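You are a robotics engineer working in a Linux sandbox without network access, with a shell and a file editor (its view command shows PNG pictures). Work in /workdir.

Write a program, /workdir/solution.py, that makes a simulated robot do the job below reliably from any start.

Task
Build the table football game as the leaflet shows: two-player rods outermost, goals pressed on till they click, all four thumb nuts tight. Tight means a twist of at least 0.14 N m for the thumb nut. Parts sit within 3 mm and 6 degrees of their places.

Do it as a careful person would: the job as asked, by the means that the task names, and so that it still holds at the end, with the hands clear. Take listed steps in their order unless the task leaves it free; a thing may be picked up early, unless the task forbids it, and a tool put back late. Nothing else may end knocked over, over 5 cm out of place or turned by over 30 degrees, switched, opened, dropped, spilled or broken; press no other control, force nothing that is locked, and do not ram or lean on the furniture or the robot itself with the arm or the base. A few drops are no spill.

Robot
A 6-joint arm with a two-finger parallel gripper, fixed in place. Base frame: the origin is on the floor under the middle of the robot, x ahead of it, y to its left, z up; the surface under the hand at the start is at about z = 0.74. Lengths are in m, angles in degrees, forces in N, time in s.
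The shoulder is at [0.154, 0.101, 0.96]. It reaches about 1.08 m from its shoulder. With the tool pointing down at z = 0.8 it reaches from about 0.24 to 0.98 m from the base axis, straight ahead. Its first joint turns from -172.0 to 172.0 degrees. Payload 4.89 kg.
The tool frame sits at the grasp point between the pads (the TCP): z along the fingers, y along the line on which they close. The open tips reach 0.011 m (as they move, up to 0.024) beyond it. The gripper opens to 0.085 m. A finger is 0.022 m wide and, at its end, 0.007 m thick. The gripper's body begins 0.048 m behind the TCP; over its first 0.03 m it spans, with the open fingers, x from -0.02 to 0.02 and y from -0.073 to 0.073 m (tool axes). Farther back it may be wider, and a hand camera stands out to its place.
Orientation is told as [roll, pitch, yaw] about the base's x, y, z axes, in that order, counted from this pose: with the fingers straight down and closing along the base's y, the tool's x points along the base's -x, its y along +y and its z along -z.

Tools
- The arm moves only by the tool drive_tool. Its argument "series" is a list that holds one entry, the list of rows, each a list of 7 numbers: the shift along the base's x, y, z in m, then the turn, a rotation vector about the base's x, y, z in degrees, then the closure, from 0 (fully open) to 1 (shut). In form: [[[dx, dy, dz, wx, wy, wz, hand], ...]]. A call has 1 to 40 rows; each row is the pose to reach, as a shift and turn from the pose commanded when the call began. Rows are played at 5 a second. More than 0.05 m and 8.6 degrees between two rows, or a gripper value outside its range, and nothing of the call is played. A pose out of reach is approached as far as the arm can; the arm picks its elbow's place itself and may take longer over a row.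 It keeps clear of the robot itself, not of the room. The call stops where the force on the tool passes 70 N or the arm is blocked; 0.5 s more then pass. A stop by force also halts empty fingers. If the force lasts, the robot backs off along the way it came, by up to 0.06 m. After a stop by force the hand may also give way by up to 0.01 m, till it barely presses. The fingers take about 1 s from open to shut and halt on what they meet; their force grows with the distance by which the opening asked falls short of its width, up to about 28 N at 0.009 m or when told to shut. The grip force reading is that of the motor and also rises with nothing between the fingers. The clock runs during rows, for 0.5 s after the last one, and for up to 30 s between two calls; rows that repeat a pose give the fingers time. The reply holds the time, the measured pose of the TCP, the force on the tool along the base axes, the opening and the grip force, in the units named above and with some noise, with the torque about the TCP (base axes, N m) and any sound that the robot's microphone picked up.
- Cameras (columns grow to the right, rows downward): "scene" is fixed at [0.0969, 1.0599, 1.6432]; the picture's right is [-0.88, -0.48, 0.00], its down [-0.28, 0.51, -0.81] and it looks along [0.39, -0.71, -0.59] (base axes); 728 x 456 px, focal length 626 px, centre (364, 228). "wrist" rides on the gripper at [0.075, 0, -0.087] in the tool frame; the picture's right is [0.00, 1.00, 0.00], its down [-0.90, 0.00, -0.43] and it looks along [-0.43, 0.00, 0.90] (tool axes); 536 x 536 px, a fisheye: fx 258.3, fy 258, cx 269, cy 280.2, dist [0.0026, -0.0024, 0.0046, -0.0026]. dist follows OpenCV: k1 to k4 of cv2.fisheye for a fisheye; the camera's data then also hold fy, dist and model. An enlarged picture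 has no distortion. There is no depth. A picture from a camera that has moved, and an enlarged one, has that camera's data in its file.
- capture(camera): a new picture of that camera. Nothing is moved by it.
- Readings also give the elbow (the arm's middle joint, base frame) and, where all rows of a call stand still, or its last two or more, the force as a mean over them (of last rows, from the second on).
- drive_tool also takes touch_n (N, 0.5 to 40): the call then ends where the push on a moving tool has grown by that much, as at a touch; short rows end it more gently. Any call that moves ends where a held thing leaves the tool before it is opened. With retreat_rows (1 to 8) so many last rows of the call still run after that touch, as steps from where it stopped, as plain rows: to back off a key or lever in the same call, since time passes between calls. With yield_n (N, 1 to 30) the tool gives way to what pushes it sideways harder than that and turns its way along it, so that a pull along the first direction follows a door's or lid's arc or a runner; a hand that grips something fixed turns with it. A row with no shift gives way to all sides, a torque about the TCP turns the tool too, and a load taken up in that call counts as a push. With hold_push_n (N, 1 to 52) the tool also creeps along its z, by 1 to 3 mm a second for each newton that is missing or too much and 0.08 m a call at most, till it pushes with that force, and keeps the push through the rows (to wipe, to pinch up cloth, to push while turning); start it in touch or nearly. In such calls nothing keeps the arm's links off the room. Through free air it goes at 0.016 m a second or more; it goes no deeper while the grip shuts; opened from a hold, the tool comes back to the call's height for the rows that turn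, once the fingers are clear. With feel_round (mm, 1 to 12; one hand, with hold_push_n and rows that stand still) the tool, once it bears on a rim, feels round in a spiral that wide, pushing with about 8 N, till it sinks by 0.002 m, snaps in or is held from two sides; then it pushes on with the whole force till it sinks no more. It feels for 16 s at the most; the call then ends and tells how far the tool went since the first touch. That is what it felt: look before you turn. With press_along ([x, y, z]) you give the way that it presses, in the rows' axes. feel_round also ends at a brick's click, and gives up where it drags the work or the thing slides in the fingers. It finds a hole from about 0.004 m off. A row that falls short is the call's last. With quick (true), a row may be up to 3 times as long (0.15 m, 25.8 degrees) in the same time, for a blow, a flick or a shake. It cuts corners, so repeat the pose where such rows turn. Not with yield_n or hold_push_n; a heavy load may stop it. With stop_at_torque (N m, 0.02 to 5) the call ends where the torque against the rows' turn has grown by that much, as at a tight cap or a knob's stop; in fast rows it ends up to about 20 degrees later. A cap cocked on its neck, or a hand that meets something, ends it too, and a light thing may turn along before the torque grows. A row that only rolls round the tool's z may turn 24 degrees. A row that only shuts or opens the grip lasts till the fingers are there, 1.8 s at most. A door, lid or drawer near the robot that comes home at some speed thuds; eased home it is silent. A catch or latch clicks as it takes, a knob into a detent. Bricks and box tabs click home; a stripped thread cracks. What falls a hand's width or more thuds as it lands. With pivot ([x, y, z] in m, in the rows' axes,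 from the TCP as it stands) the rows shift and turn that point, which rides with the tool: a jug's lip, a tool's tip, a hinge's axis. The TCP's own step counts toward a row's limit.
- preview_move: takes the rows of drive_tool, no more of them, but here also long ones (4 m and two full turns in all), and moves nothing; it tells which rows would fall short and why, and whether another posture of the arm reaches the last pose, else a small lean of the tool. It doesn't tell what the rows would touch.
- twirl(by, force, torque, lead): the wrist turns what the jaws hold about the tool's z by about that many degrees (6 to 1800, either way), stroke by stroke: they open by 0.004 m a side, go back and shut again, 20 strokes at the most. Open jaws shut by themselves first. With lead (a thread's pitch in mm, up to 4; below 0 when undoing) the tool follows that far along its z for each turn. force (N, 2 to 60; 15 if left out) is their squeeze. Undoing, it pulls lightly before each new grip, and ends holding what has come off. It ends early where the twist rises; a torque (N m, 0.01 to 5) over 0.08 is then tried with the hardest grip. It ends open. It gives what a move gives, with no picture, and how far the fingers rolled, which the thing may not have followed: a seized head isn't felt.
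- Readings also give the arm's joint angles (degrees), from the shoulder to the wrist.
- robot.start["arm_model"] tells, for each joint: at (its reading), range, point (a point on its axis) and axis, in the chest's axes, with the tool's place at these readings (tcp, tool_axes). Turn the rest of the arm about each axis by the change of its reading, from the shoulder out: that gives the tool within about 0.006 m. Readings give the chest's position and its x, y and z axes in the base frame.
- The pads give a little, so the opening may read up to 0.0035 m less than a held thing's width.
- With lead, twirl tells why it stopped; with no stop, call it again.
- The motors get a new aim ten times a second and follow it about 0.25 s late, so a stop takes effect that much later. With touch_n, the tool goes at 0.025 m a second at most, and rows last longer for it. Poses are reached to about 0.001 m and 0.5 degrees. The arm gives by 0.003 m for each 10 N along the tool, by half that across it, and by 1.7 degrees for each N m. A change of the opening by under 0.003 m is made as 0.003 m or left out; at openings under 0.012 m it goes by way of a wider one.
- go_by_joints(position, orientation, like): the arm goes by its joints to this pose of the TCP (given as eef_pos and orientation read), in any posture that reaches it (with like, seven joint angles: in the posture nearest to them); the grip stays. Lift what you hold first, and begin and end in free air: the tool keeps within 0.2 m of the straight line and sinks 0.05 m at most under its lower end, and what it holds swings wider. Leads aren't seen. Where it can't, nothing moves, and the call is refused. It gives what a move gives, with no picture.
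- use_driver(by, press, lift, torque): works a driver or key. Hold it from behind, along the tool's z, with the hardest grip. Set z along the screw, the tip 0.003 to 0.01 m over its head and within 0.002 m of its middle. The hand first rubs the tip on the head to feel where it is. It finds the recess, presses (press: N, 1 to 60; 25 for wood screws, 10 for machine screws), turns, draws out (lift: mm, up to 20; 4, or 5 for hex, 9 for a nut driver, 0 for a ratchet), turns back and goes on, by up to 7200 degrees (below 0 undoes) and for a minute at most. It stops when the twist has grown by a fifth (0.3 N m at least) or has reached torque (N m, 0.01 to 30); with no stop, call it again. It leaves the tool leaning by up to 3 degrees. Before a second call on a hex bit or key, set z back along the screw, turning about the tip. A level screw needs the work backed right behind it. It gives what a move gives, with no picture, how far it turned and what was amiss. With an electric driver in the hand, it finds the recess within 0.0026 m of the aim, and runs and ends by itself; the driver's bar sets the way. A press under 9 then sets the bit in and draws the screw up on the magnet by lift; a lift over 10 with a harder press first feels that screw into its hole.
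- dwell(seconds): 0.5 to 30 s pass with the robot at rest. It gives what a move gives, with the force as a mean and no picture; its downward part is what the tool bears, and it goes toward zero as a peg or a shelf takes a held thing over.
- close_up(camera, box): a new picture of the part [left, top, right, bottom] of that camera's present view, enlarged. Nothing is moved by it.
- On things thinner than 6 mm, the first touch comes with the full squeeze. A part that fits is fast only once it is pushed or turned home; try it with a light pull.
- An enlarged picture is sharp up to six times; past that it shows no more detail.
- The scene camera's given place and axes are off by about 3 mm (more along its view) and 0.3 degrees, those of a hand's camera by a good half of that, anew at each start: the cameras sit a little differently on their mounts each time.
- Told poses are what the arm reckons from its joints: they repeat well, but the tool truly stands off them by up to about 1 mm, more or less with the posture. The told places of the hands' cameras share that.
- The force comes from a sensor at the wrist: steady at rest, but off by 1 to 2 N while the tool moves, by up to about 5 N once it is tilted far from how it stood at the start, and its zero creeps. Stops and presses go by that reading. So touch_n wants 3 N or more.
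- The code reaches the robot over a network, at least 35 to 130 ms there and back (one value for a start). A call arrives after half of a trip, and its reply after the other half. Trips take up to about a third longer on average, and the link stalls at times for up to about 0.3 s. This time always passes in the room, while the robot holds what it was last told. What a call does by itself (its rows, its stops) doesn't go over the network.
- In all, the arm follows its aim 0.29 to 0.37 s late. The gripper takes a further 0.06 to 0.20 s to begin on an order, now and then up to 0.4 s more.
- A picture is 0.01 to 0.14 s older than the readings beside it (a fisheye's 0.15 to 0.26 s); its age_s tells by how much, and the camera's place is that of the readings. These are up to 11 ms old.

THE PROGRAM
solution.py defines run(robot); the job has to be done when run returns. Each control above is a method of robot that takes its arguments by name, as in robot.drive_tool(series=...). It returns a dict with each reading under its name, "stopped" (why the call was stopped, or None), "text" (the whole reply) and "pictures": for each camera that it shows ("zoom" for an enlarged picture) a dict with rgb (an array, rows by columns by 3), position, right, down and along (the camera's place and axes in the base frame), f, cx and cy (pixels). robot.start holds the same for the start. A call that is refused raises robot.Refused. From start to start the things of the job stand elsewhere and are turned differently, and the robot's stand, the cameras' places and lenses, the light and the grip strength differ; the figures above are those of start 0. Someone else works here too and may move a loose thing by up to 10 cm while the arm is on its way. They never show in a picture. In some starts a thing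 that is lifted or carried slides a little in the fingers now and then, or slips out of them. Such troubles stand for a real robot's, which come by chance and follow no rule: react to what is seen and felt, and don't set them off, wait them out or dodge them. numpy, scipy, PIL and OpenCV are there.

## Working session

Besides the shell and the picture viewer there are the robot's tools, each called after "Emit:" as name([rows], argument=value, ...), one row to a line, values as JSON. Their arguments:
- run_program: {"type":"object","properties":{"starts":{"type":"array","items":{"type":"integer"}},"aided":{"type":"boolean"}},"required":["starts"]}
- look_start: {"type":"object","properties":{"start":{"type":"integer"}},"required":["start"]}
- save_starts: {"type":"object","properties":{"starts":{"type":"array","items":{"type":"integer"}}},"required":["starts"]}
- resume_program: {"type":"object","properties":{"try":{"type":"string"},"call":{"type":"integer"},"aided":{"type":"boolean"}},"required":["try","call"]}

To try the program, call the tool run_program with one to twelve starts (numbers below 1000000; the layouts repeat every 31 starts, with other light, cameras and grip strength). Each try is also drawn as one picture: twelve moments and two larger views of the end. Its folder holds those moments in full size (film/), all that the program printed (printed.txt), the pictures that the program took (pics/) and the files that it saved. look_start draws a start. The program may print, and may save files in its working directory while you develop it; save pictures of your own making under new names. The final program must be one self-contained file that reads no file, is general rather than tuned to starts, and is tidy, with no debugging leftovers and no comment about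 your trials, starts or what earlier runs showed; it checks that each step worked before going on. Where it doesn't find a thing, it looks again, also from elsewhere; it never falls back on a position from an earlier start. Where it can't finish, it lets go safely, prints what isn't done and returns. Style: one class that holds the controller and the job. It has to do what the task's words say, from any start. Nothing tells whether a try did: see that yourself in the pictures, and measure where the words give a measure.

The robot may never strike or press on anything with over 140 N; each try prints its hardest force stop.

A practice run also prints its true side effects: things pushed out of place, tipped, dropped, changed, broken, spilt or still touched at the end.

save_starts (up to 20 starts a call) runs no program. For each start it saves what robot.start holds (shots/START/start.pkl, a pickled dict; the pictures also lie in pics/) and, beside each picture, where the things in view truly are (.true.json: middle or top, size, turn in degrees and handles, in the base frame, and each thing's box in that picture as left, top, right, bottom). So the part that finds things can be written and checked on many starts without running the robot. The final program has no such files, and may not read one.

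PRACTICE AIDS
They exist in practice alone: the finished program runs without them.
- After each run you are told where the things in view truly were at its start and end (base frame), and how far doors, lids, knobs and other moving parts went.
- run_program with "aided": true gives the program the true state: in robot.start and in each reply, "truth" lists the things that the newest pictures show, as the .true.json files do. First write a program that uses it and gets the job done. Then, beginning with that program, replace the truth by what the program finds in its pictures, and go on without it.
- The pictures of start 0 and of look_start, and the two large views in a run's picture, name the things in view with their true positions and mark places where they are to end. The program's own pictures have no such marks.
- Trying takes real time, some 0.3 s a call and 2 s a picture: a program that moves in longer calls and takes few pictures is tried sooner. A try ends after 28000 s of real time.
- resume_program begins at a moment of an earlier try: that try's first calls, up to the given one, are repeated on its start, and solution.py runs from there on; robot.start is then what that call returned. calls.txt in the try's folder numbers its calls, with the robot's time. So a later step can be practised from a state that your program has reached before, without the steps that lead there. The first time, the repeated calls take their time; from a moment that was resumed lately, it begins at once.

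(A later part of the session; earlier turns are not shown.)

```bash
cd /workdir && wc -l src/*.py dev/*.py && cat src/a_geometry.py src/b_models.py
```

```text
   181 src/a_geometry.py
   206 src/b_models.py
   163 src/c_vision.py
   187 src/d_search.py
   127 src/e_arm.py
   298 src/f_control.py
   825 dev/_all.py
    61 dev/calbase.py
    27 dev/col.py
    27 dev/col2.py
    11 dev/col3.py
    45 dev/dims.py
    38 dev/dims2.py
    51 dev/ex.py
    79 dev/hook.py
    16 dev/lib.py
    15 dev/mont.py
    12 dev/p2.py
    12 dev/p3.py
    18 dev/props.py
    25 dev/s1.py
    20 dev/s2.py
     9 dev/t1.py
    13 dev/t_survey.py
    14 dev/tr.py
    20 dev/truth.py
    34 dev/vis.py
  2534 total
"""Builds the table football game of the leaflet.

Every part is known by a small solid model. The hand's camera finds a part by
its colour and outline and then fits the model's edges to the picture. A held
part and its seat are measured in the same way before they are put together.
Poses are 4 x 4 matrices; the models are written in mm, all else is in m.
"""
import functools
import itertools
from types import SimpleNamespace as Record

import cv2
import numpy as np
from scipy.optimize import least_squares
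from scipy.spatial import ConvexHull
from scipy.spatial.transform import Rotation

MM = 0.001
X, Y, Z = np.eye(3)


# ------------------------------------------------------------------ poses

def shift(x=0.0, y=0.0, z=0.0):
    pose = np.eye(4)
    pose[:3, 3] = x, y, z
    return pose


def turn(axes, *degrees):
    pose = np.eye(4)
    pose[:3, :3] = Rotation.from_euler(axes, np.squeeze(degrees), degrees=True).as_matrix()
    return pose


def small_motion(step):
    """The pose given by a shift and a rotation vector (radians)."""
    pose = shift(*step[:3])
    pose[:3, :3] = Rotation.from_rotvec(step[3:]).as_matrix()
    return pose


def motion_of(pose):
    return np.r_[pose[:3, 3], Rotation.from_matrix(pose[:3, :3]).as_rotvec()]


def inverse(pose):
    result = np.eye(4)
    result[:3, :3] = pose[:3, :3].T
    result[:3, 3] = -pose[:3, :3].T @ pose[:3, 3]
    return result


def carry(pose, points):
    return np.asarray(points) @ pose[:3, :3].T + pose[:3, 3]


def unit(vectors):
    return vectors / np.maximum(np.linalg.norm(vectors, axis=-1, keepdims=True), 1e-12)


def heading(vector):
    return np.degrees(np.arctan2(vector[1], vector[0]))


def wrap(degrees):
    return (degrees + 180) % 360 - 180


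def apart(first, second):
    """Distance and angle (degrees) between two poses."""
    step = motion_of(inverse(first) @ second)
    return np.linalg.norm(step[:3]), np.degrees(np.linalg.norm(step[3:]))


# ----------------------------------------------------------------- models

def model(colour=None, period=360):
    """An empty model: convex solids, fixed edges and the outlines of round bodies.

    It looks the same when turned by the period (degrees) about its z; a twin looks
    nearly the same after half a turn. The slack is given if it can rest at any tilt.
    """
    return Record(colour=colour, period=period, twin=period == 360, slack=None,
                  yaws=range(0, max(period, 1), 10), solids=[], edges=[], rounds=[])


def add_solid(shape, corners, colour=None):
    corners = np.array(corners, float) * MM
    hull = ConvexHull(corners)
    skin = [np.linspace(start, end, int(np.linalg.norm(end - start) / (4 * MM)) + 2)
            for face in corners[hull.simplices] for start, end in itertools.combinations(face, 2)]
    shape.solids.append(Record(corners=corners, planes=np.unique(hull.equations.round(7), axis=0),
                               skin=np.vstack(skin), colour=colour or shape.colour))


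def add_edge(shape, start, end, line=False, seam=False):
    start, end = np.array(start, float), np.array(end, float)
    length = np.linalg.norm(end - start)
    for share in np.linspace(0, 1, max(1, int(length / 1.5)) + 2)[1:-1]:
        point = start + share * (end - start)
        shape.edges.append([*point * MM, *(end - start) / length, line, seam])


def add_circle(shape, middle, radius, axis=Z, line=False):
    first, second = np.roll(axis, 1), np.roll(axis, 2)
    for angle in np.linspace(0, 2 * np.pi, max(16, int(4 * radius)), endpoint=False):
        point = middle + radius * (np.cos(angle) * first + np.sin(angle) * second)
        along = np.cos(angle) * second - np.sin(angle) * first
        shape.edges.append([*point * MM, *along, line, False])


def add_box(shape, xs, ys, zs, colour=None, edges=True):
    corners = np.array(list(itertools.product(xs, ys, zs)), float)
    add_solid(shape, corners, colour)
    for start, end in itertools.combinations(corners, 2):
        if edges and np.count_nonzero(start != end) == 1:
            add_edge(shape, start, end, seam=True)


def add_round(shape, origin, axis, profile, colour=None, rims=(), outline=True):
    """A convex body of revolution; the profile lists (place along the axis, radius)."""
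    angles = np.linspace(0, 2 * np.pi, 12, endpoint=False)
    ring = np.outer(np.cos(angles), np.roll(axis, 1)) + np.outer(np.sin(angles), np.roll(axis, 2))
    add_solid(shape, np.vstack([origin + at * axis + r * ring for at, r in profile]), colour)
    for (at0, r0), (at1, r1) in zip(profile, profile[1:]) if outline else ():
        for share in np.linspace(0, 1, max(1, int(abs(at1 - at0) / 1.5)) + 2)[1:-1]:
            middle = origin + (at0 + share * (at1 - at0)) * axis
            shape.rounds.append([*middle * MM, *axis, (r0 + share * (r1 - r0)) * MM,
                                 (r1 - r0) / (at1 - at0)])
    for index in rims:
        add_circle(shape, origin + profile[index][0] * axis, profile[index][1], axis)


def depth_in(shape, points):
    """How deep the points lie in the model; outside, minus their rough distance to it."""
    heights = points @ shape.planes[..., :3].reshape(-1, 3).T + shape.planes[..., 3].ravel()
    return -heights.reshape(len(points), *shape.planes.shape[:2]).max(2).min(1)


def gap(first, first_pose, second, second_pose, enough):
    """The room between two models, if it is less than enough; below 0 where they overlap."""
    between = carry(first_pose, first.middle) - carry(second_pose, second.middle)
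    if np.linalg.norm(between) > first.radius + second.radius + enough:
        return enough
    relative = inverse(first_pose) @ second_pose
    for shape, points in ((first, carry(relative, second.skin)), (second, carry(inverse(relative), first.skin))):
        points = points[((points > shape.low - enough) & (points < shape.high + enough)).all(1)]
        if len(points):
            enough = min(enough, -depth_in(shape, points).max())
        if enough < 0:
            break
    return enough


def finish(shape, rests=(), fallen=(), racked=None):
    """Packs the model into arrays and drops the seams between boxes that adjoin.

    The rests tell how it stands on the table and the fallen ones how it lies there;
    racked is its height in its rack.
    """
    most = max(len(solid.planes) for solid in shape.solids)
    shape.planes = np.array([np.resize(solid.planes, (most, 4)) for solid in shape.solids])
    shape.corners = np.vstack([solid.corners for solid in shape.solids])
    shape.low, shape.high = shape.corners.min(0), shape.corners.max(0)
    shape.middle = (shape.low + shape.high) / 2
    coloured = np.vstack([solid.corners for solid in shape.solids if solid.colour == shape.colour])
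    shape.heart = (coloured.min(0) + coloured.max(0)) / 2
    shape.radius = np.linalg.norm(shape.corners - shape.middle, axis=1).max()
    edges = np.array(shape.edges, float).reshape(-1, 8)
    first, second = np.roll(edges[:, 3:6], 1, 1), np.roll(edges[:, 3:6], 2, 1)
    filled = sum(depth_in(shape, edges[:, :3] + 0.2 * MM * (a * first + b * second)) > 0
                 for a in (-1, 1) for b in (-1, 1)) if len(edges) else np.zeros(0)
    shape.edges = edges[(edges[:, 7] == 0) | (filled % 2 == 1), :7]
    skin = np.vstack([solid.skin for solid in shape.solids])
    shape.skin = np.vstack([skin[np.unique(skin // (4 * MM), axis=0, return_index=True)[1]], shape.corners])
    shape.rounds = np.array(shape.rounds, float).reshape(-1, 8)
    shape.rests, shape.fallen = ([shift(z=-carry(rest, shape.corners)[:, 2].min()) @ rest for rest in group]
                                 for group in (rests, fallen))
    shape.rests += [shift(z=racked * MM)] if racked else []
    return shape


UPRIGHT = np.eye(4)
BOARD, WALL, RAIL = 20, 50, 10                  # heights
STUD_X, STUD_Y, STUD_TOP = 145, 88, 68
PIN_X, PIN_Y, PIN_TOP = 173.6, 41, 6.4
NOTCHES, NOTCH_DEPTH = (-96, -32, 32, 96), 10
ROD_HEIGHT = WALL - NOTCH_DEPTH + 3


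def pitch_model():
    """The board: x runs from the red end to the blue one, z = 0 is its top."""
    shape = model('green')
    add_box(shape, (-156, 156), (-102, 102), (-BOARD, 0), edges=False)
    add_circle(shape, -0.15 * Y, 23.4, line=True)
    lines = [((0, -78), (0, 78)), ((-129, 78.4), (129, 78.4)), ((-129, -78.7), (129, -78.7))]
    for s, colour in ((-1, 'red'), (1, 'blue')):
        add_box(shape, (156 * s, 195 * s), (-102, 102), (-BOARD, 0), colour, edges=False)
        add_box(shape, (99 * s, 129 * s), (-41, 41), (-1, 0), colour, edges=False)
        add_box(shape, (-195, 195), (101 * s, 102 * s), (-BOARD, 0), 'other', edges=False)
        add_box(shape, (194 * s, 195 * s), (-102, 102), (-BOARD, 0), 'other', edges=False)
        add_edge(shape, (156 * s, -102, 0), (156 * s, 102, 0))
        add_edge(shape, (195 * s, -102, 0), (195 * s, 102, 0))
        add_edge(shape, (-195, 102 * s, 0), (195, 102 * s, 0))
        lines += [((129.6 * s, -78), (129.6 * s, 78)), ((98.9 * s, -41), (98.9 * s, 41)),
                  ((100 * s, 41.35), (128 * s, 41.35)), ((100 * s, -41.65), (128 * s, -41.65))]
        for t in (-1, 1):
            add_round(shape, np.array([STUD_X * s, STUD_Y * t, 0]), Z, [(0, 3), (STUD_TOP, 3)],
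                      colour='other', outline=False)
    for start, end in lines:
        add_edge(shape, (*start, 0), (*end, 0), line=True)
    return finish(shape, [UPRIGHT])


def end_wall_model():
    """Along y, standing on z = 0; the grooves for the side walls face +x."""
    shape = model('black')
    add_box(shape, (-11, 11), (-30, 30), (32, WALL))
    for s in (-1, 1):
        add_box(shape, (-11, 11), (30 * s, 83.45 * s), (0, WALL))
        add_box(shape, (-11, 6), (83.45 * s, 92.55 * s), (0, WALL))
        add_box(shape, (-11, 11), (92.55 * s, 101.9 * s), (0, WALL))
        add_round(shape, 22 * s * Y, Z, [(WALL, 3), (WALL + 6, 3)], colour='other', rims=[1])
        for z in (0, WALL):
            add_circle(shape, np.array([0, STUD_Y * s, z]), 3.8)
    return finish(shape, [UPRIGHT], [turn('y', 90), turn('y', -90)])


def side_wall_model():
    """Along x, standing on z = 0."""
    shape = model('white', 180)
    end, floor = 138.5, WALL - NOTCH_DEPTH
    cuts = [-end] + [notch + s * 3.7 for notch in NOTCHES for s in (-1, 1)] + [end]
    add_box(shape, (-end, end), (-4, 4), (0, floor), edges=False)
    outline = [(end - 3, 0), (3 - end, 0), (-end, 3)]
    for left, right in zip(cuts[::2], cuts[1::2]):
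        add_box(shape, (left, right), (-4, 4), (floor - 1, WALL), edges=False)
        outline += ([(left, WALL)] if left == -end else
                    [(left, floor), (left, WALL - 2), (left + 2, WALL)])
        outline += ([(right, WALL), (right, 3)] if right == end else
                    [(right - 2, WALL), (right, WALL - 2), (right, floor)])
    for (x0, z0), (x1, z1) in zip(outline, outline[1:] + outline[:1]):
        add_edge(shape, (x0, -4, z0), (x0, 4, z0))
        for y in (-4, 4):
            add_edge(shape, (x0, y, z0), (x1, y, z1))
    return finish(shape, [], [UPRIGHT, turn('x', 90)], racked=8)


def rail_model():
    """Along x, lying on z = 0."""
    shape = model('brown', 180)
    add_box(shape, (-156, 156), (-11, 11), (0, RAIL))
    for z in (0, RAIL):
        for x, radius in ((-STUD_X, 3.8), (0, 6), (STUD_X, 3.8)):
            add_circle(shape, np.array([x, 0, z]), radius)
    return finish(shape, [], [UPRIGHT, turn('x', 90)], racked=24)


def goal_model(colour):
    """Along y, standing on z = 0; its mouth faces +x."""
    shape = model(colour)
    add_box(shape, (-16, 16), (-30, 30), (31, 34))
    add_box(shape, (-16, -13), (-30, 30), (0, 31))
    for s in (-1, 1):
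        add_box(shape, (-16, 16), (30 * s, 33 * s), (0, 34))
        add_box(shape, (-8, 8), (33 * s, 49 * s), (0, 4))
        for z in (0, 4):
            add_circle(shape, np.array([0, PIN_Y * s, z]), 2.85)
    return finish(shape, [UPRIGHT], [turn('y', 90), turn('y', -90), turn('y', 180)])


def score_bar_model(colour):
    """Along y, standing on z = 0; the beads are at +y."""
    shape = model(colour)
    add_box(shape, (-8, 8), (-42, 42), (0, 9))
    for s in (-1, 1):
        add_box(shape, (-5, 5), (38.5 * s, 42 * s), (9, 26))
        for z in (0, 9):
            add_circle(shape, np.array([0, 22 * s, z]), 3.55)
    add_round(shape, 20 * Z, Y, [(-38.5, 1.2), (2, 1.2)], colour='other')
    for k in range(5):
        add_round(shape, 20 * Z + (5.4 + 7.35 * k) * Y, Y, [(-3.3, 3.5), (-1.6, 5), (1.6, 5), (3.3, 3.5)])
    return finish(shape, [UPRIGHT], [turn('y', 90), turn('y', -90)])


def rod_model(colour, players):
    """Along y, its handle at -y; the origin is on the axis, amid the players."""
    shape = model(colour)
    shape.slack, shape.twin = (5, 5, 5, 5, 10, 5), False
    origin = np.zeros(3)
    add_round(shape, origin, Y, [(-114, 3), (120, 3)], colour='other', rims=[1])
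    add_round(shape, origin, Y, [(-168, 8.1), (-165, 8.5), (-146, 8.7), (-121, 7.2)], rims=[0])
    add_round(shape, origin, Y, [(-121, 7.2), (-114, 8.8)], rims=[1])
    for s in (-1, 1):
        add_round(shape, 63 * s * Y, Y, [(-3, 5.25), (3, 5.25)], colour='other', rims=[0, 1])
    for y in players:
        add_box(shape, (-3, 3), (y - 5.6, y + 5.6), (-36, -27))
        add_round(shape, y * Y, Z, [(-27, 3.1), (-4, 5.4), (5, 6.3), (9, 2.5)])
        add_round(shape, y * Y, Z, [(9, 2.5), (12, 4.35), (15.5, 4.35), (19.4, 1.5)])
    standing = turn('x', 12.8) if len(players) == 2 else UPRIGHT
    return finish(shape, [standing], [turn('y', 90), turn('y', -90)], racked=48)


def nut_model():
    shape = model('brass', 0)
    add_round(shape, np.zeros(3), Z, [(0, 10.05), (12, 10.05)], rims=[0, 1])
    for z in (0, 12):
        add_circle(shape, z * Z, 4.25)
    return finish(shape, [UPRIGHT], [turn('x', 90)])


def ball_model():
    shape = model('white', 0)
    angles = np.radians(np.arange(-75, 76, 15))
    for axis in (X, Y):
        add_round(shape, 10 * Z, axis, list(zip(10.05 * np.sin(angles), 10.05 * np.cos(angles))))
    return finish(shape, [UPRIGHT])


def rod_rack_model():
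    shape = model('wood', 180)
    add_box(shape, (-100, 100), (-84, 84), (0, 8))
    for s in (-1, 1):
        add_box(shape, (-100, 100), (84 * s, 92 * s), (0, 52))
    return finish(shape, [UPRIGHT])


def wall_rack_model():
    shape = model('wood', 180)
    add_box(shape, (-62, 62), (-104, 104), (0, 8))
    for s in (-1, 1):
        add_box(shape, (62 * s, 78 * s), (-104, 104), (0, 24))
    return finish(shape, [UPRIGHT])


def tray_model():
    shape = model('wood', 180)
    add_box(shape, (-18, 18), (-50, 50), (0, 12))
    return finish(shape, [UPRIGHT])


def peg_board_model():
    """A game that stands nearby, with room for its tall pegs on either half."""
    shape = model('wood', 180)
    add_box(shape, (-30, 30), (-113, 113), (0, 20))
    add_box(shape, (-14, 14), (-100, 100), (20, 175), 'other', edges=False)
    return finish(shape, [UPRIGHT])


def leaflet_model():
    """It faces the robot and leans back toward +x."""
    shape = model('paper')
    shape.twin, shape.yaws = False, range(-20, 21, 5)
    slope = np.array([0.5, 0, 0.866])
    for low, high, colour in ((0, 70, None), (0, 302, 'other')):
        add_solid(shape, [at * slope + (x, y, 0) for at in (low, high) for x in (0, 4) for y in (-208, 208)],
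                  colour)
    add_edge(shape, -208 * Y, 208 * Y)
    for y in (-208, 208):
        add_edge(shape, y * Y, y * Y + 302 * slope)
    return finish(shape, [UPRIGHT])


def tip_reach(opening):
    """How far the fingertips reach beyond the TCP (m)."""
    return np.sqrt(0.05715 ** 2 - (opening / 2 - 0.0054) ** 2) - 0.0329


@functools.cache
def hand_model(opening, whole=True):
    """The gripper in the tool's frame; if whole, with its camera and the wrist."""
    shape = model()
    gap, tip = opening / MM / 2, tip_reach(opening) / MM
    for s in (-1, 1):
        add_box(shape, (-11, 11), (gap * s, (gap + 7.5) * s), (tip - 38, tip), edges=False)
        add_box(shape, (-8, 8), ((gap + 7) * s, (gap + 14) * s), (tip - 45, tip - 6), edges=False)
        links = [(13.5, gap + 1, tip - 42), (13.5, gap + 13, tip - 39), (13.5, gap + 30, tip - 45),
                 (18, 5, -80), (18, gap * 0.8 + 3, tip - 58), (10, 62 + gap / 4, -66), (10, 68, -95)]
        add_solid(shape, [(x * t, y * s, z) for x, y, z in links for t in (-1, 1)])
    add_solid(shape, [(x * t, y * s, z) for x, y, z in ((18, 22, -50), (18, 43, -80), (18, 43, -105))
                      for s in (-1, 1) for t in (-1, 1)])
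    if whole:
        add_round(shape, np.zeros(3), Z, [(-290, 44), (-180, 44), (-102, 39)], outline=False)
        add_box(shape, (-58, -30), (-18, 18), (-126, -86), edges=False)
        add_box(shape, (30, 99), (-18, 18), (-130, -84), edges=False)
    return finish(shape)
```

```bash
cd /workdir && cat src/c_vision.py src/d_search.py
```

```text
# --------------------------------------------------------------- pictures

def view_of(picture, correction=np.eye(4)):
    """A picture with its camera's pose; the correction acts in the camera's own frame."""
    left, _, right = np.linalg.svd(np.array([picture[k] for k in ('right', 'down', 'along')]).T)
    told = shift(*picture['position'])
    told[:3, :3] = left @ right
    return Record(rgb=np.asarray(picture['rgb'], np.float32), told=told, pose=told @ correction,
                  focal=np.array([picture['f'], picture.get('fy', picture['f'])]),
                  centre=np.array([picture['cx'], picture['cy']]) - 0.5,
                  fisheye=picture.get('dist'), hiders=[], maps={})


def project(view, points):
    local = (points - view.pose[:3, 3]) @ view.pose[:3, :3]
    if view.fisheye is None:
        return local[..., :2] / np.maximum(local[..., 2:], 1e-4) * view.focal + view.centre
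    off_axis = np.maximum(np.linalg.norm(local[..., :2], axis=-1, keepdims=True), 1e-9)
    angle = np.arctan2(off_axis, local[..., 2:])
    angle = angle * np.polyval([*view.fisheye[::-1], 1], np.minimum(angle, 1.3) ** 2)
    return local[..., :2] / off_axis * angle * view.focal + view.centre


def in_picture(view, pixels, margin=0):
    size = np.array(view.rgb.shape[1::-1])
    inside = ((pixels >= margin) & (pixels <= size - 1 - margin)).all(-1)
    if view.fisheye is not None:
        inside &= np.linalg.norm(pixels - view.centre, axis=-1) < 1.08 * view.focal[0] - margin
    return inside


def sample(image, pixels, border=0):
    pixels = pixels.astype(np.float32)
    return cv2.remap(image, pixels[..., 0], pixels[..., 1], cv2.INTER_LINEAR,
                     borderValue=(border,) * 4)


def hidden(points, eye, shape, pose, grow=-0.15 * MM):
    """Which points the model hides from the eye."""
    back = inverse(pose)
    points, eye = carry(back, points), carry(back, eye)
    rays = eye - points
    nearest = np.clip(((shape.middle - points) * rays).sum(1) / (rays * rays).sum(1), 0, 1)
    near = np.linalg.norm(points + nearest[:, None] * rays - shape.middle, axis=1) < shape.radius + MM
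    normals = shape.planes[..., :3].reshape(-1, 3).T
    size = (near.sum(), *shape.planes.shape[:2])
    height = (points[near] @ normals).reshape(size) + shape.planes[..., 3] - grow
    rate = (rays[near] @ normals).reshape(size)
    rate[rate == 0] = 1e-12
    crossing = -height / rate
    enter = np.where(rate < 0, crossing, 0).max(2)
    leave = np.where(rate > 0, crossing, 1).min(2)
    near[near] = (np.maximum(enter, 0) < np.minimum(leave, 1)).any(1)
    return near


def visible_edges(view, shape, pose, hiders=(), most=700):
    """Points on the edges that the view shows: place, direction, and whether it is a white line."""
    eye = carry(inverse(pose), view.pose[:3, 3])
    edges = [shape.edges]
    middle, axis, radius, slope = np.split(shape.rounds, [3, 6, 7], axis=1)
    to_eye = eye - middle
    height = (to_eye * axis).sum(1, keepdims=True)
    across = to_eye - height * axis
    cosine = (radius + slope * height) / np.maximum(np.linalg.norm(across, axis=1, keepdims=True), 1e-9)
    for side in (-1, 1):
        outward = (cosine * unit(across)
                   + side * np.sqrt(np.maximum(1 - cosine ** 2, 0)) * np.cross(axis, unit(across)))
        outline = np.hstack([middle + radius * outward, unit(axis + slope * outward), 0 * radius])
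        edges.append(outline[np.abs(cosine[:, 0]) < 0.98])
    edges = np.vstack(edges)
    edges = edges[in_picture(view, project(view, carry(pose, edges[:, :3])), 6)]
    edges = edges[::len(edges) // (3 * most) + 1]
    edges = edges[~hidden(carry(pose, edges[:, :3]), view.pose[:3, 3], shape, pose)]
    edges = edges[::len(edges) // most + 1]
    for other, where in [*view.hiders, *hiders]:
        edges = edges[~hidden(carry(pose, edges[:, :3]), view.pose[:3, 3], other, where, 0.7 * MM)]
    return edges


def match_edges(view, pose, edges, reach):
    """Looks across each edge, up to the reach, for the step in the picture that belongs to it."""
    points = carry(pose, edges[:, :3])
    pixels = project(view, points)
    along = unit(project(view, points + 0.1 * MM * edges[:, 3:6] @ pose[:3, :3].T) - pixels)
    normal = along[:, ::-1] * [1, -1]
    gradient = np.stack([((project(view, points + 0.1 * MM * axis) - pixels) * normal).sum(1)
                         for axis in np.eye(3)], 1) / (0.1 * MM)
    scale = np.linalg.norm(gradient, axis=1)
    spread = np.maximum(reach * scale, 1.5)[:, None]
    is_line = edges[:, 6:] > 0
    stride = np.maximum(np.maximum(spread / 18, 0.5), is_line * 0.3 * MM * scale[:, None])
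    steps = np.arange(-26, 27) * stride
    across = pixels[:, None] + normal[:, None] * steps[..., None]
    profile = sum(sample(view.rgb, across + k * along[:, None]) for k in (-2, -1, 0, 1, 2)) / 5
    taps = np.arange(-7, 8)
    step_kernel = taps * np.exp(-taps ** 2 / 6)
    line_kernel = (1 - taps ** 2 / 7) * np.exp(-taps ** 2 / 14)
    step = cv2.filter2D(np.sqrt(profile + 10) * 16, -1, step_kernel[None] / step_kernel[8:].sum())
    line = cv2.filter2D(profile.min(2), -1, (line_kernel - line_kernel.mean())[None] / 4)
    strength = np.where(is_line, line - 8, np.sqrt((step ** 2).mean(2))).clip(0)
    strength *= in_picture(view, across, 4)
    peaks = (strength >= np.roll(strength, 1, 1)) & (strength > np.roll(strength, -1, 1))
    merit = peaks * (np.abs(steps) <= spread) * strength / (strength + 25) * np.exp(-(steps / spread) ** 2)
    best, rows = np.clip(merit.argmax(1), 1, 51), np.arange(len(edges))
    before, peak, after = (strength[rows, best + k] for k in (-1, 0, 1))
    offset = steps[rows, best] + stride[:, 0] * (after - before) / np.maximum(4 * peak - 2 * (before + after), 1e-6)
    weight = np.clip((peak - 3) / 12, 0, 1) * (merit.max(1) > 0)
    return Record(points=points, pixels=pixels, normal=normal, gradient=gradient, scale=scale,
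                  offset=np.where(weight > 0, offset, 0), weight=weight)


def fit(views, shape, pose, freedom, reach=3 * MM, hiders=(), axes=None):
    """Fits the model's edges to the views.

    The freedom tells how far the pose is expected to be off: mm along and degrees
    about the given axes (the model's own by default). Returns the pose, the share
    of the visible edges that were met, and how many there were.
    """
    anchor = shift(*carry(pose, shape.middle))
    anchor[:3, :3] = (pose if axes is None else axes)[:3, :3]
    prior = np.diag(1 / np.r_[np.array(freedom[:3]) * MM, np.radians(freedom[3:])] ** 2)
    start, step, share, count = inverse(anchor) @ pose, np.zeros(6), 0.0, 0
    for stage in (1, 0.7, 0.5, 0.3, 0.2, 0.12, 0.08):
        frame = anchor @ small_motion(step)
        matches = []
        for view in views:
            edges = visible_edges(view, shape, frame @ start, hiders)
            if len(edges):
                matches.append(match_edges(view, frame @ start, edges, max(reach * stage, 0.5 * MM)))
        count = sum(len(match.points) for match in matches)
        if count < 12:
            return pose, 0.0, count
        points, gradient, scale, offset, weight = (
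            np.concatenate([getattr(match, key) for match in matches])
            for key in ('points', 'gradient', 'scale', 'offset', 'weight'))
        gradient = gradient @ anchor[:3, :3]
        lever = (points - frame[:3, 3]) @ anchor[:3, :3]
        jacobian = np.hstack([gradient, np.cross(lever, gradient)])
        noise = np.hypot(0.5, 0.1 * MM * scale)
        change = np.zeros(6)
        for _ in range(6):
            miss = offset - jacobian @ change
            tolerance = np.maximum(0.4 * reach * stage * scale, 1.5 * noise)
            trust = weight / (1 + (miss / tolerance) ** 2) ** 2 / noise ** 2 * min(1, 60 / count)
            change = np.linalg.solve(jacobian.T * trust @ jacobian + prior,
                                     jacobian.T @ (trust * offset) - prior @ step)
        moved = small_motion(np.r_[np.zeros(3), change[3:]]) @ small_motion(np.r_[np.zeros(3), step[3:]])
        step = np.r_[step[:3] + change[:3], motion_of(moved)[3:]]
        share = np.mean((weight > 0.15) & (np.abs(miss) < np.maximum(1.0, 0.35 * MM * scale)))
    return anchor @ small_motion(step) @ start, share, count


def edge_support(view, shape, pose, hiders=()):
    """The model's edge points that the view bears out, less those that it does not."""
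    edges = visible_edges(view, shape, pose, hiders, most=5000)
    if not len(edges):
        return 0.0
    match = match_edges(view, pose, edges, 0.8 * MM)
    near = np.abs(match.offset) < np.maximum(1.0, 0.5 * MM * match.scale)
    return (2 * match.weight * near - 1).sum()


# ---------------------------------------------------------- finding things

TABLE = 0.74
CELL, PLAN_CORNER, PLAN_SIZE = 2.5 * MM, np.array([0.0, -1.1]), (520, 880)
PLAN_LEVEL = TABLE + 0.02


def colours_of(view):
    """The picture's colour classes, judged against the colour of the table."""
    logs = np.log(cv2.GaussianBlur(view.rgb, (0, 0), 0.7) + 4)
    red, blue, light = logs[..., 0] - logs[..., 1], logs[..., 2] - logs[..., 1], logs[..., 1]
    table = (red < -0.02) & (red > -0.35) & (blue > -0.03) & (blue < 0.22) & (light > 4.0)
    table[int(0.63 * len(table)):] = False
    usual = [np.median(c[table]) if table.sum() > 2000 else fallback
             for c, fallback in ((red, -0.12), (blue, 0.08), (light, 4.8))]
    red, blue, light = red - usual[0], blue - usual[1], light - usual[2]
    warm = red - blue
    white = (warm > 0.17) & (warm < 0.52) & (red > 0.05) & (blue < -0.04) & (light > -0.25)
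    paper = cv2.morphologyEx(np.uint8(white), cv2.MORPH_OPEN, np.ones((4, 4)))
    return {'red': (red > 0.35) & (blue > -0.4 * red) & (blue < 0.2),
            'blue': (blue > 0.2) & (red < 0.12),
            'green': (red < -0.15) & (blue < -0.25),
            'white': white,
            'paper': cv2.morphologyEx(paper, cv2.MORPH_CLOSE, np.ones((37, 37))),
            'black': ((np.hypot(red - 0.12, blue + 0.05) < 0.22) & (light < -0.12)
                      & ((warm > 0.14) | (light < -0.95))),
            'brown': (red > 0.28) & (blue < -0.4 * red) & (blue > -1.02 * red),
            'wood': (blue < -0.95 * red) & (blue > -2 * red) & (warm > 0.5),
            'brass': (red > 0.03) & (blue < -1.8 * red) & (warm > 0.55),
            'table': (np.hypot(red, blue) < 0.1) & (light > -0.9)}


def paint(view, shape, pose, *colours):
    """The outlines of the model's solids, as the view shows them on the plan (in 1/16 cells)."""
    eye, outlines = view.pose[:3, 3], []
    for solid in shape.solids:
        if not colours or solid.colour in colours:
            rays = carry(pose, solid.corners) - eye
            places = eye[:2] + rays[:, :2] * (PLAN_LEVEL - eye[2]) / np.minimum(rays[:, 2:], -5 * MM)
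            outlines.append(cv2.convexHull(((places - PLAN_CORNER) / CELL * 16).round().astype(np.int32)))
    return outlines


def fill(outlines, size=PLAN_SIZE, corner=(0, 0)):
    mask = np.zeros(size[::-1], np.uint8)
    for outline in outlines:
        cv2.fillConvexPoly(mask, outline - 16 * np.int32(corner), 255, cv2.LINE_AA, 4)
    return (mask > 200).astype(np.uint8)


def evidence(view, colour, known):
    """A plan of the table: 1 where the colour is, -1 where it is not, 0 where hidden or explained."""
    if not view.maps:
        cells = np.stack(np.meshgrid(*map(np.arange, PLAN_SIZE)), -1) * CELL + PLAN_CORNER
        pixels = project(view, np.dstack([cells, np.full(cells.shape[:2], PLAN_LEVEL)]))
        covered = fill([outline for hider in view.hiders for outline in paint(view, *hider)])
        seen = in_picture(view, pixels, 3) & (cv2.dilate(covered, np.ones((7, 7))) == 0)
        view.maps = {name: ((sample(np.float32(mask), pixels) > 0.5) * 2 - 1).astype(np.int8) * seen
                     for name, mask in colours_of(view).items()}
    explained = fill([outline for other in known for outline in paint(view, *other, colour, 'other')])
    plan = view.maps[colour].astype(np.float32)
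    plan[(cv2.dilate(explained, np.ones((5, 5))) > 0) & (plan > 0)] = 0
    return plan


def stencil(view, shape, pose, colour):
    """Weights for the model's outline and the margin round it, and their corner on the plan."""
    outlines = paint(view, shape, pose, colour)
    spots = np.vstack(outlines).reshape(-1, 2) // 16
    corner = spots.min(0) - 4
    size = np.minimum(spots.max(0) + 6 - corner, 400)
    inside, whole = fill(outlines, size, corner), fill(paint(view, shape, pose), size, corner)
    margin = cv2.dilate(inside, np.ones((7, 7))) > cv2.dilate(whole, np.ones((3, 3)))
    return np.float32(inside / max(inside.sum(), 1) - margin / max(margin.sum(), 1)) / 2, corner


def slide(view, plan, shape, pose, colour, box=None, reach=0):
    """Shifts the model to where it matches the plan best, with its thickest place within the box.

    Returns the match, 1 at best, and the pose.
    """
    weights, corner = stencil(view, shape, pose, colour)
    low, size = corner - reach, np.array([2 * reach + 1] * 2)
    if box is not None:
        low, size = box[:2] - cv2.minMaxLoc(cv2.GaussianBlur(weights, (0, 0), 2.5))[3], box[2:4]
    window = cv2.warpAffine(plan, np.float32([[1, 0, -low[0]], [0, 1, -low[1]]]),
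                            size + weights.shape[::-1] - 1, flags=cv2.INTER_NEAREST)
    _, match, _, place = cv2.minMaxLoc(cv2.matchTemplate(window, weights, cv2.TM_CCORR))
    eye = view.pose[2, 3]
    scale = (eye - carry(pose, shape.heart)[2]) / (eye - PLAN_LEVEL)
    return match, shift(*(low + place - corner) * CELL * scale) @ pose


def likeness(view, shape, pose, known):
    """How well the model's colours match the view."""
    colours = {solid.colour for solid in shape.solids} - {'other'}
    return np.mean([slide(view, evidence(view, colour, known), shape, pose, colour, reach=1)[0]
                    for colour in colours])


def spun(shape, pose, degrees):
    middle = shift(*carry(pose, shape.heart))
    return middle @ turn('z', degrees) @ inverse(middle) @ pose


def search(view, shape, rests, known, near=None):
    """The places in the view that look like the model: (match, pose), the best first."""
    plan = evidence(view, shape.colour, known)
    blobs = cv2.morphologyEx(np.uint8(plan > 0), cv2.MORPH_OPEN, np.ones((2, 2)))
    blobs = cv2.morphologyEx(blobs, cv2.MORPH_CLOSE, np.ones((3, 3)))
    _, _, boxes, middles = cv2.connectedComponentsWithStats(blobs)
    found = []
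    for box, middle in zip(boxes[1:], middles[1:] * CELL + PLAN_CORNER):
        if box[4] < 15 or near is not None and np.linalg.norm(middle - near[:2]) > 0.16 + shape.radius:
            continue
        for rest in rests:
            start = shift(*middle - carry(rest, shape.heart)[:2], TABLE) @ rest
            if not 0.12 < box[4] / max((stencil(view, shape, start, shape.colour)[0] > 0).sum(), 1) < 20:
                continue
            yaws = shape.yaws if rest[2, 2] > 0.9 else range(0, 360, 10)
            tries = [slide(view, plan, shape, spun(shape, start, yaw), shape.colour, box) for yaw in yaws]
            match, pose = max(tries, key=lambda one: one[0])
            for step in (0, 5, 2.5, 1.2) if match > 0.15 else ():
                match, pose = max((slide(view, plan, shape, spun(shape, pose, by), shape.colour, reach=5)
                                   for by in {-step, 0, step}), key=lambda one: one[0])
            found.append((match, pose))
    return sorted(found, key=lambda one: -one[0])


def raised_clear(view, shape, pose, known):
    """Slides a model that would lie within other things up its line of sight, till it rests on them."""
    ray = view.pose[:3, 3] - carry(pose, shape.middle)
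    for rise in np.arange(0, 0.033, 0.002):
        raised = shift(*ray * rise / ray[2]) @ pose
        if all(gap(shape, raised, *other, 0) > -2.5 * MM for other in known):
            return raised
    return pose


def fit_resting(view, shape, pose, known, reach=5 * MM):
    if shape.slack:
        return fit([view], shape, pose, shape.slack, reach, known)
    return fit([view], shape, pose, (5, 5, 1.5, 0.3, 0.3, 3), reach, known, axes=np.eye(4))


def right_way_round(views, shape, pose, known):
    """Tells a model's pose from its twin."""
    def merit(pose):
        return sum(edge_support(view, shape, fit_resting(view, shape, pose, known, 3 * MM)[0], known)
                   / (len(shape.edges) + len(shape.rounds)) + likeness(view, shape, pose, known) for view in views)

    middle = shift(*shape.middle)
    twin = pose @ middle @ turn('z', 180) @ inverse(middle)
    views = [view for view in views if likeness(view, shape, pose, known) > 0.1]
    return max(pose, twin, key=merit)


def find(views, shape, rests, known, allowed, guess=None):
    """The pose of the model that the views bear out best, or None. With a guess, it looks near that."""
    near = None if guess is None else carry(guess, shape.middle)
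    tries = [(match, pose, view) for view in views for match, pose in search(view, shape, rests, known, near)
             if match > 0.25 and allowed(carry(pose, shape.middle))]
    tries = sorted(tries, key=lambda one: -one[0])[:5]
    tries = [(raised_clear(view, shape, pose, known) if shape.radius < 0.06 else pose, view)
             for match, pose, view in tries if match > tries[0][0] - 0.3]
    best, found = 0.85, None
    for pose, view in tries + [(guess, view) for view in views if guess is not None]:
        pose, share, _ = fit_resting(view, shape, pose, known)
        match = likeness(view, shape, pose, known) if not shape.twin else max(
            likeness(view, shape, spun(shape, pose, by), known) for by in (0, 180))
        clash = min([gap(shape, pose, *other, 0) for other in known], default=0) < -4.5 * MM
        if match > 0.25 and match + share - 0.3 * clash > best:
            best, found = match + share - 0.3 * clash, pose
    return right_way_round(views, shape, found, known) if shape.twin and found is not None else found


def table_outline(views):
    """The near part of the table top, as a convex outline on the plan."""
    cells = []
    for view in views:
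        top = cv2.erode(np.uint8(evidence(view, 'table', []) > 0), np.ones((3, 3)))
        top[:, int((0.92 - PLAN_CORNER[0]) / CELL):] = 0
        _, labels, boxes, _ = cv2.connectedComponentsWithStats(top)
        cells.append(np.argwhere(labels == 1 + boxes[1:, 4].argmax())[:, ::-1])
    return cv2.convexHull(np.float32(np.vstack(cells) * CELL + PLAN_CORNER))
```

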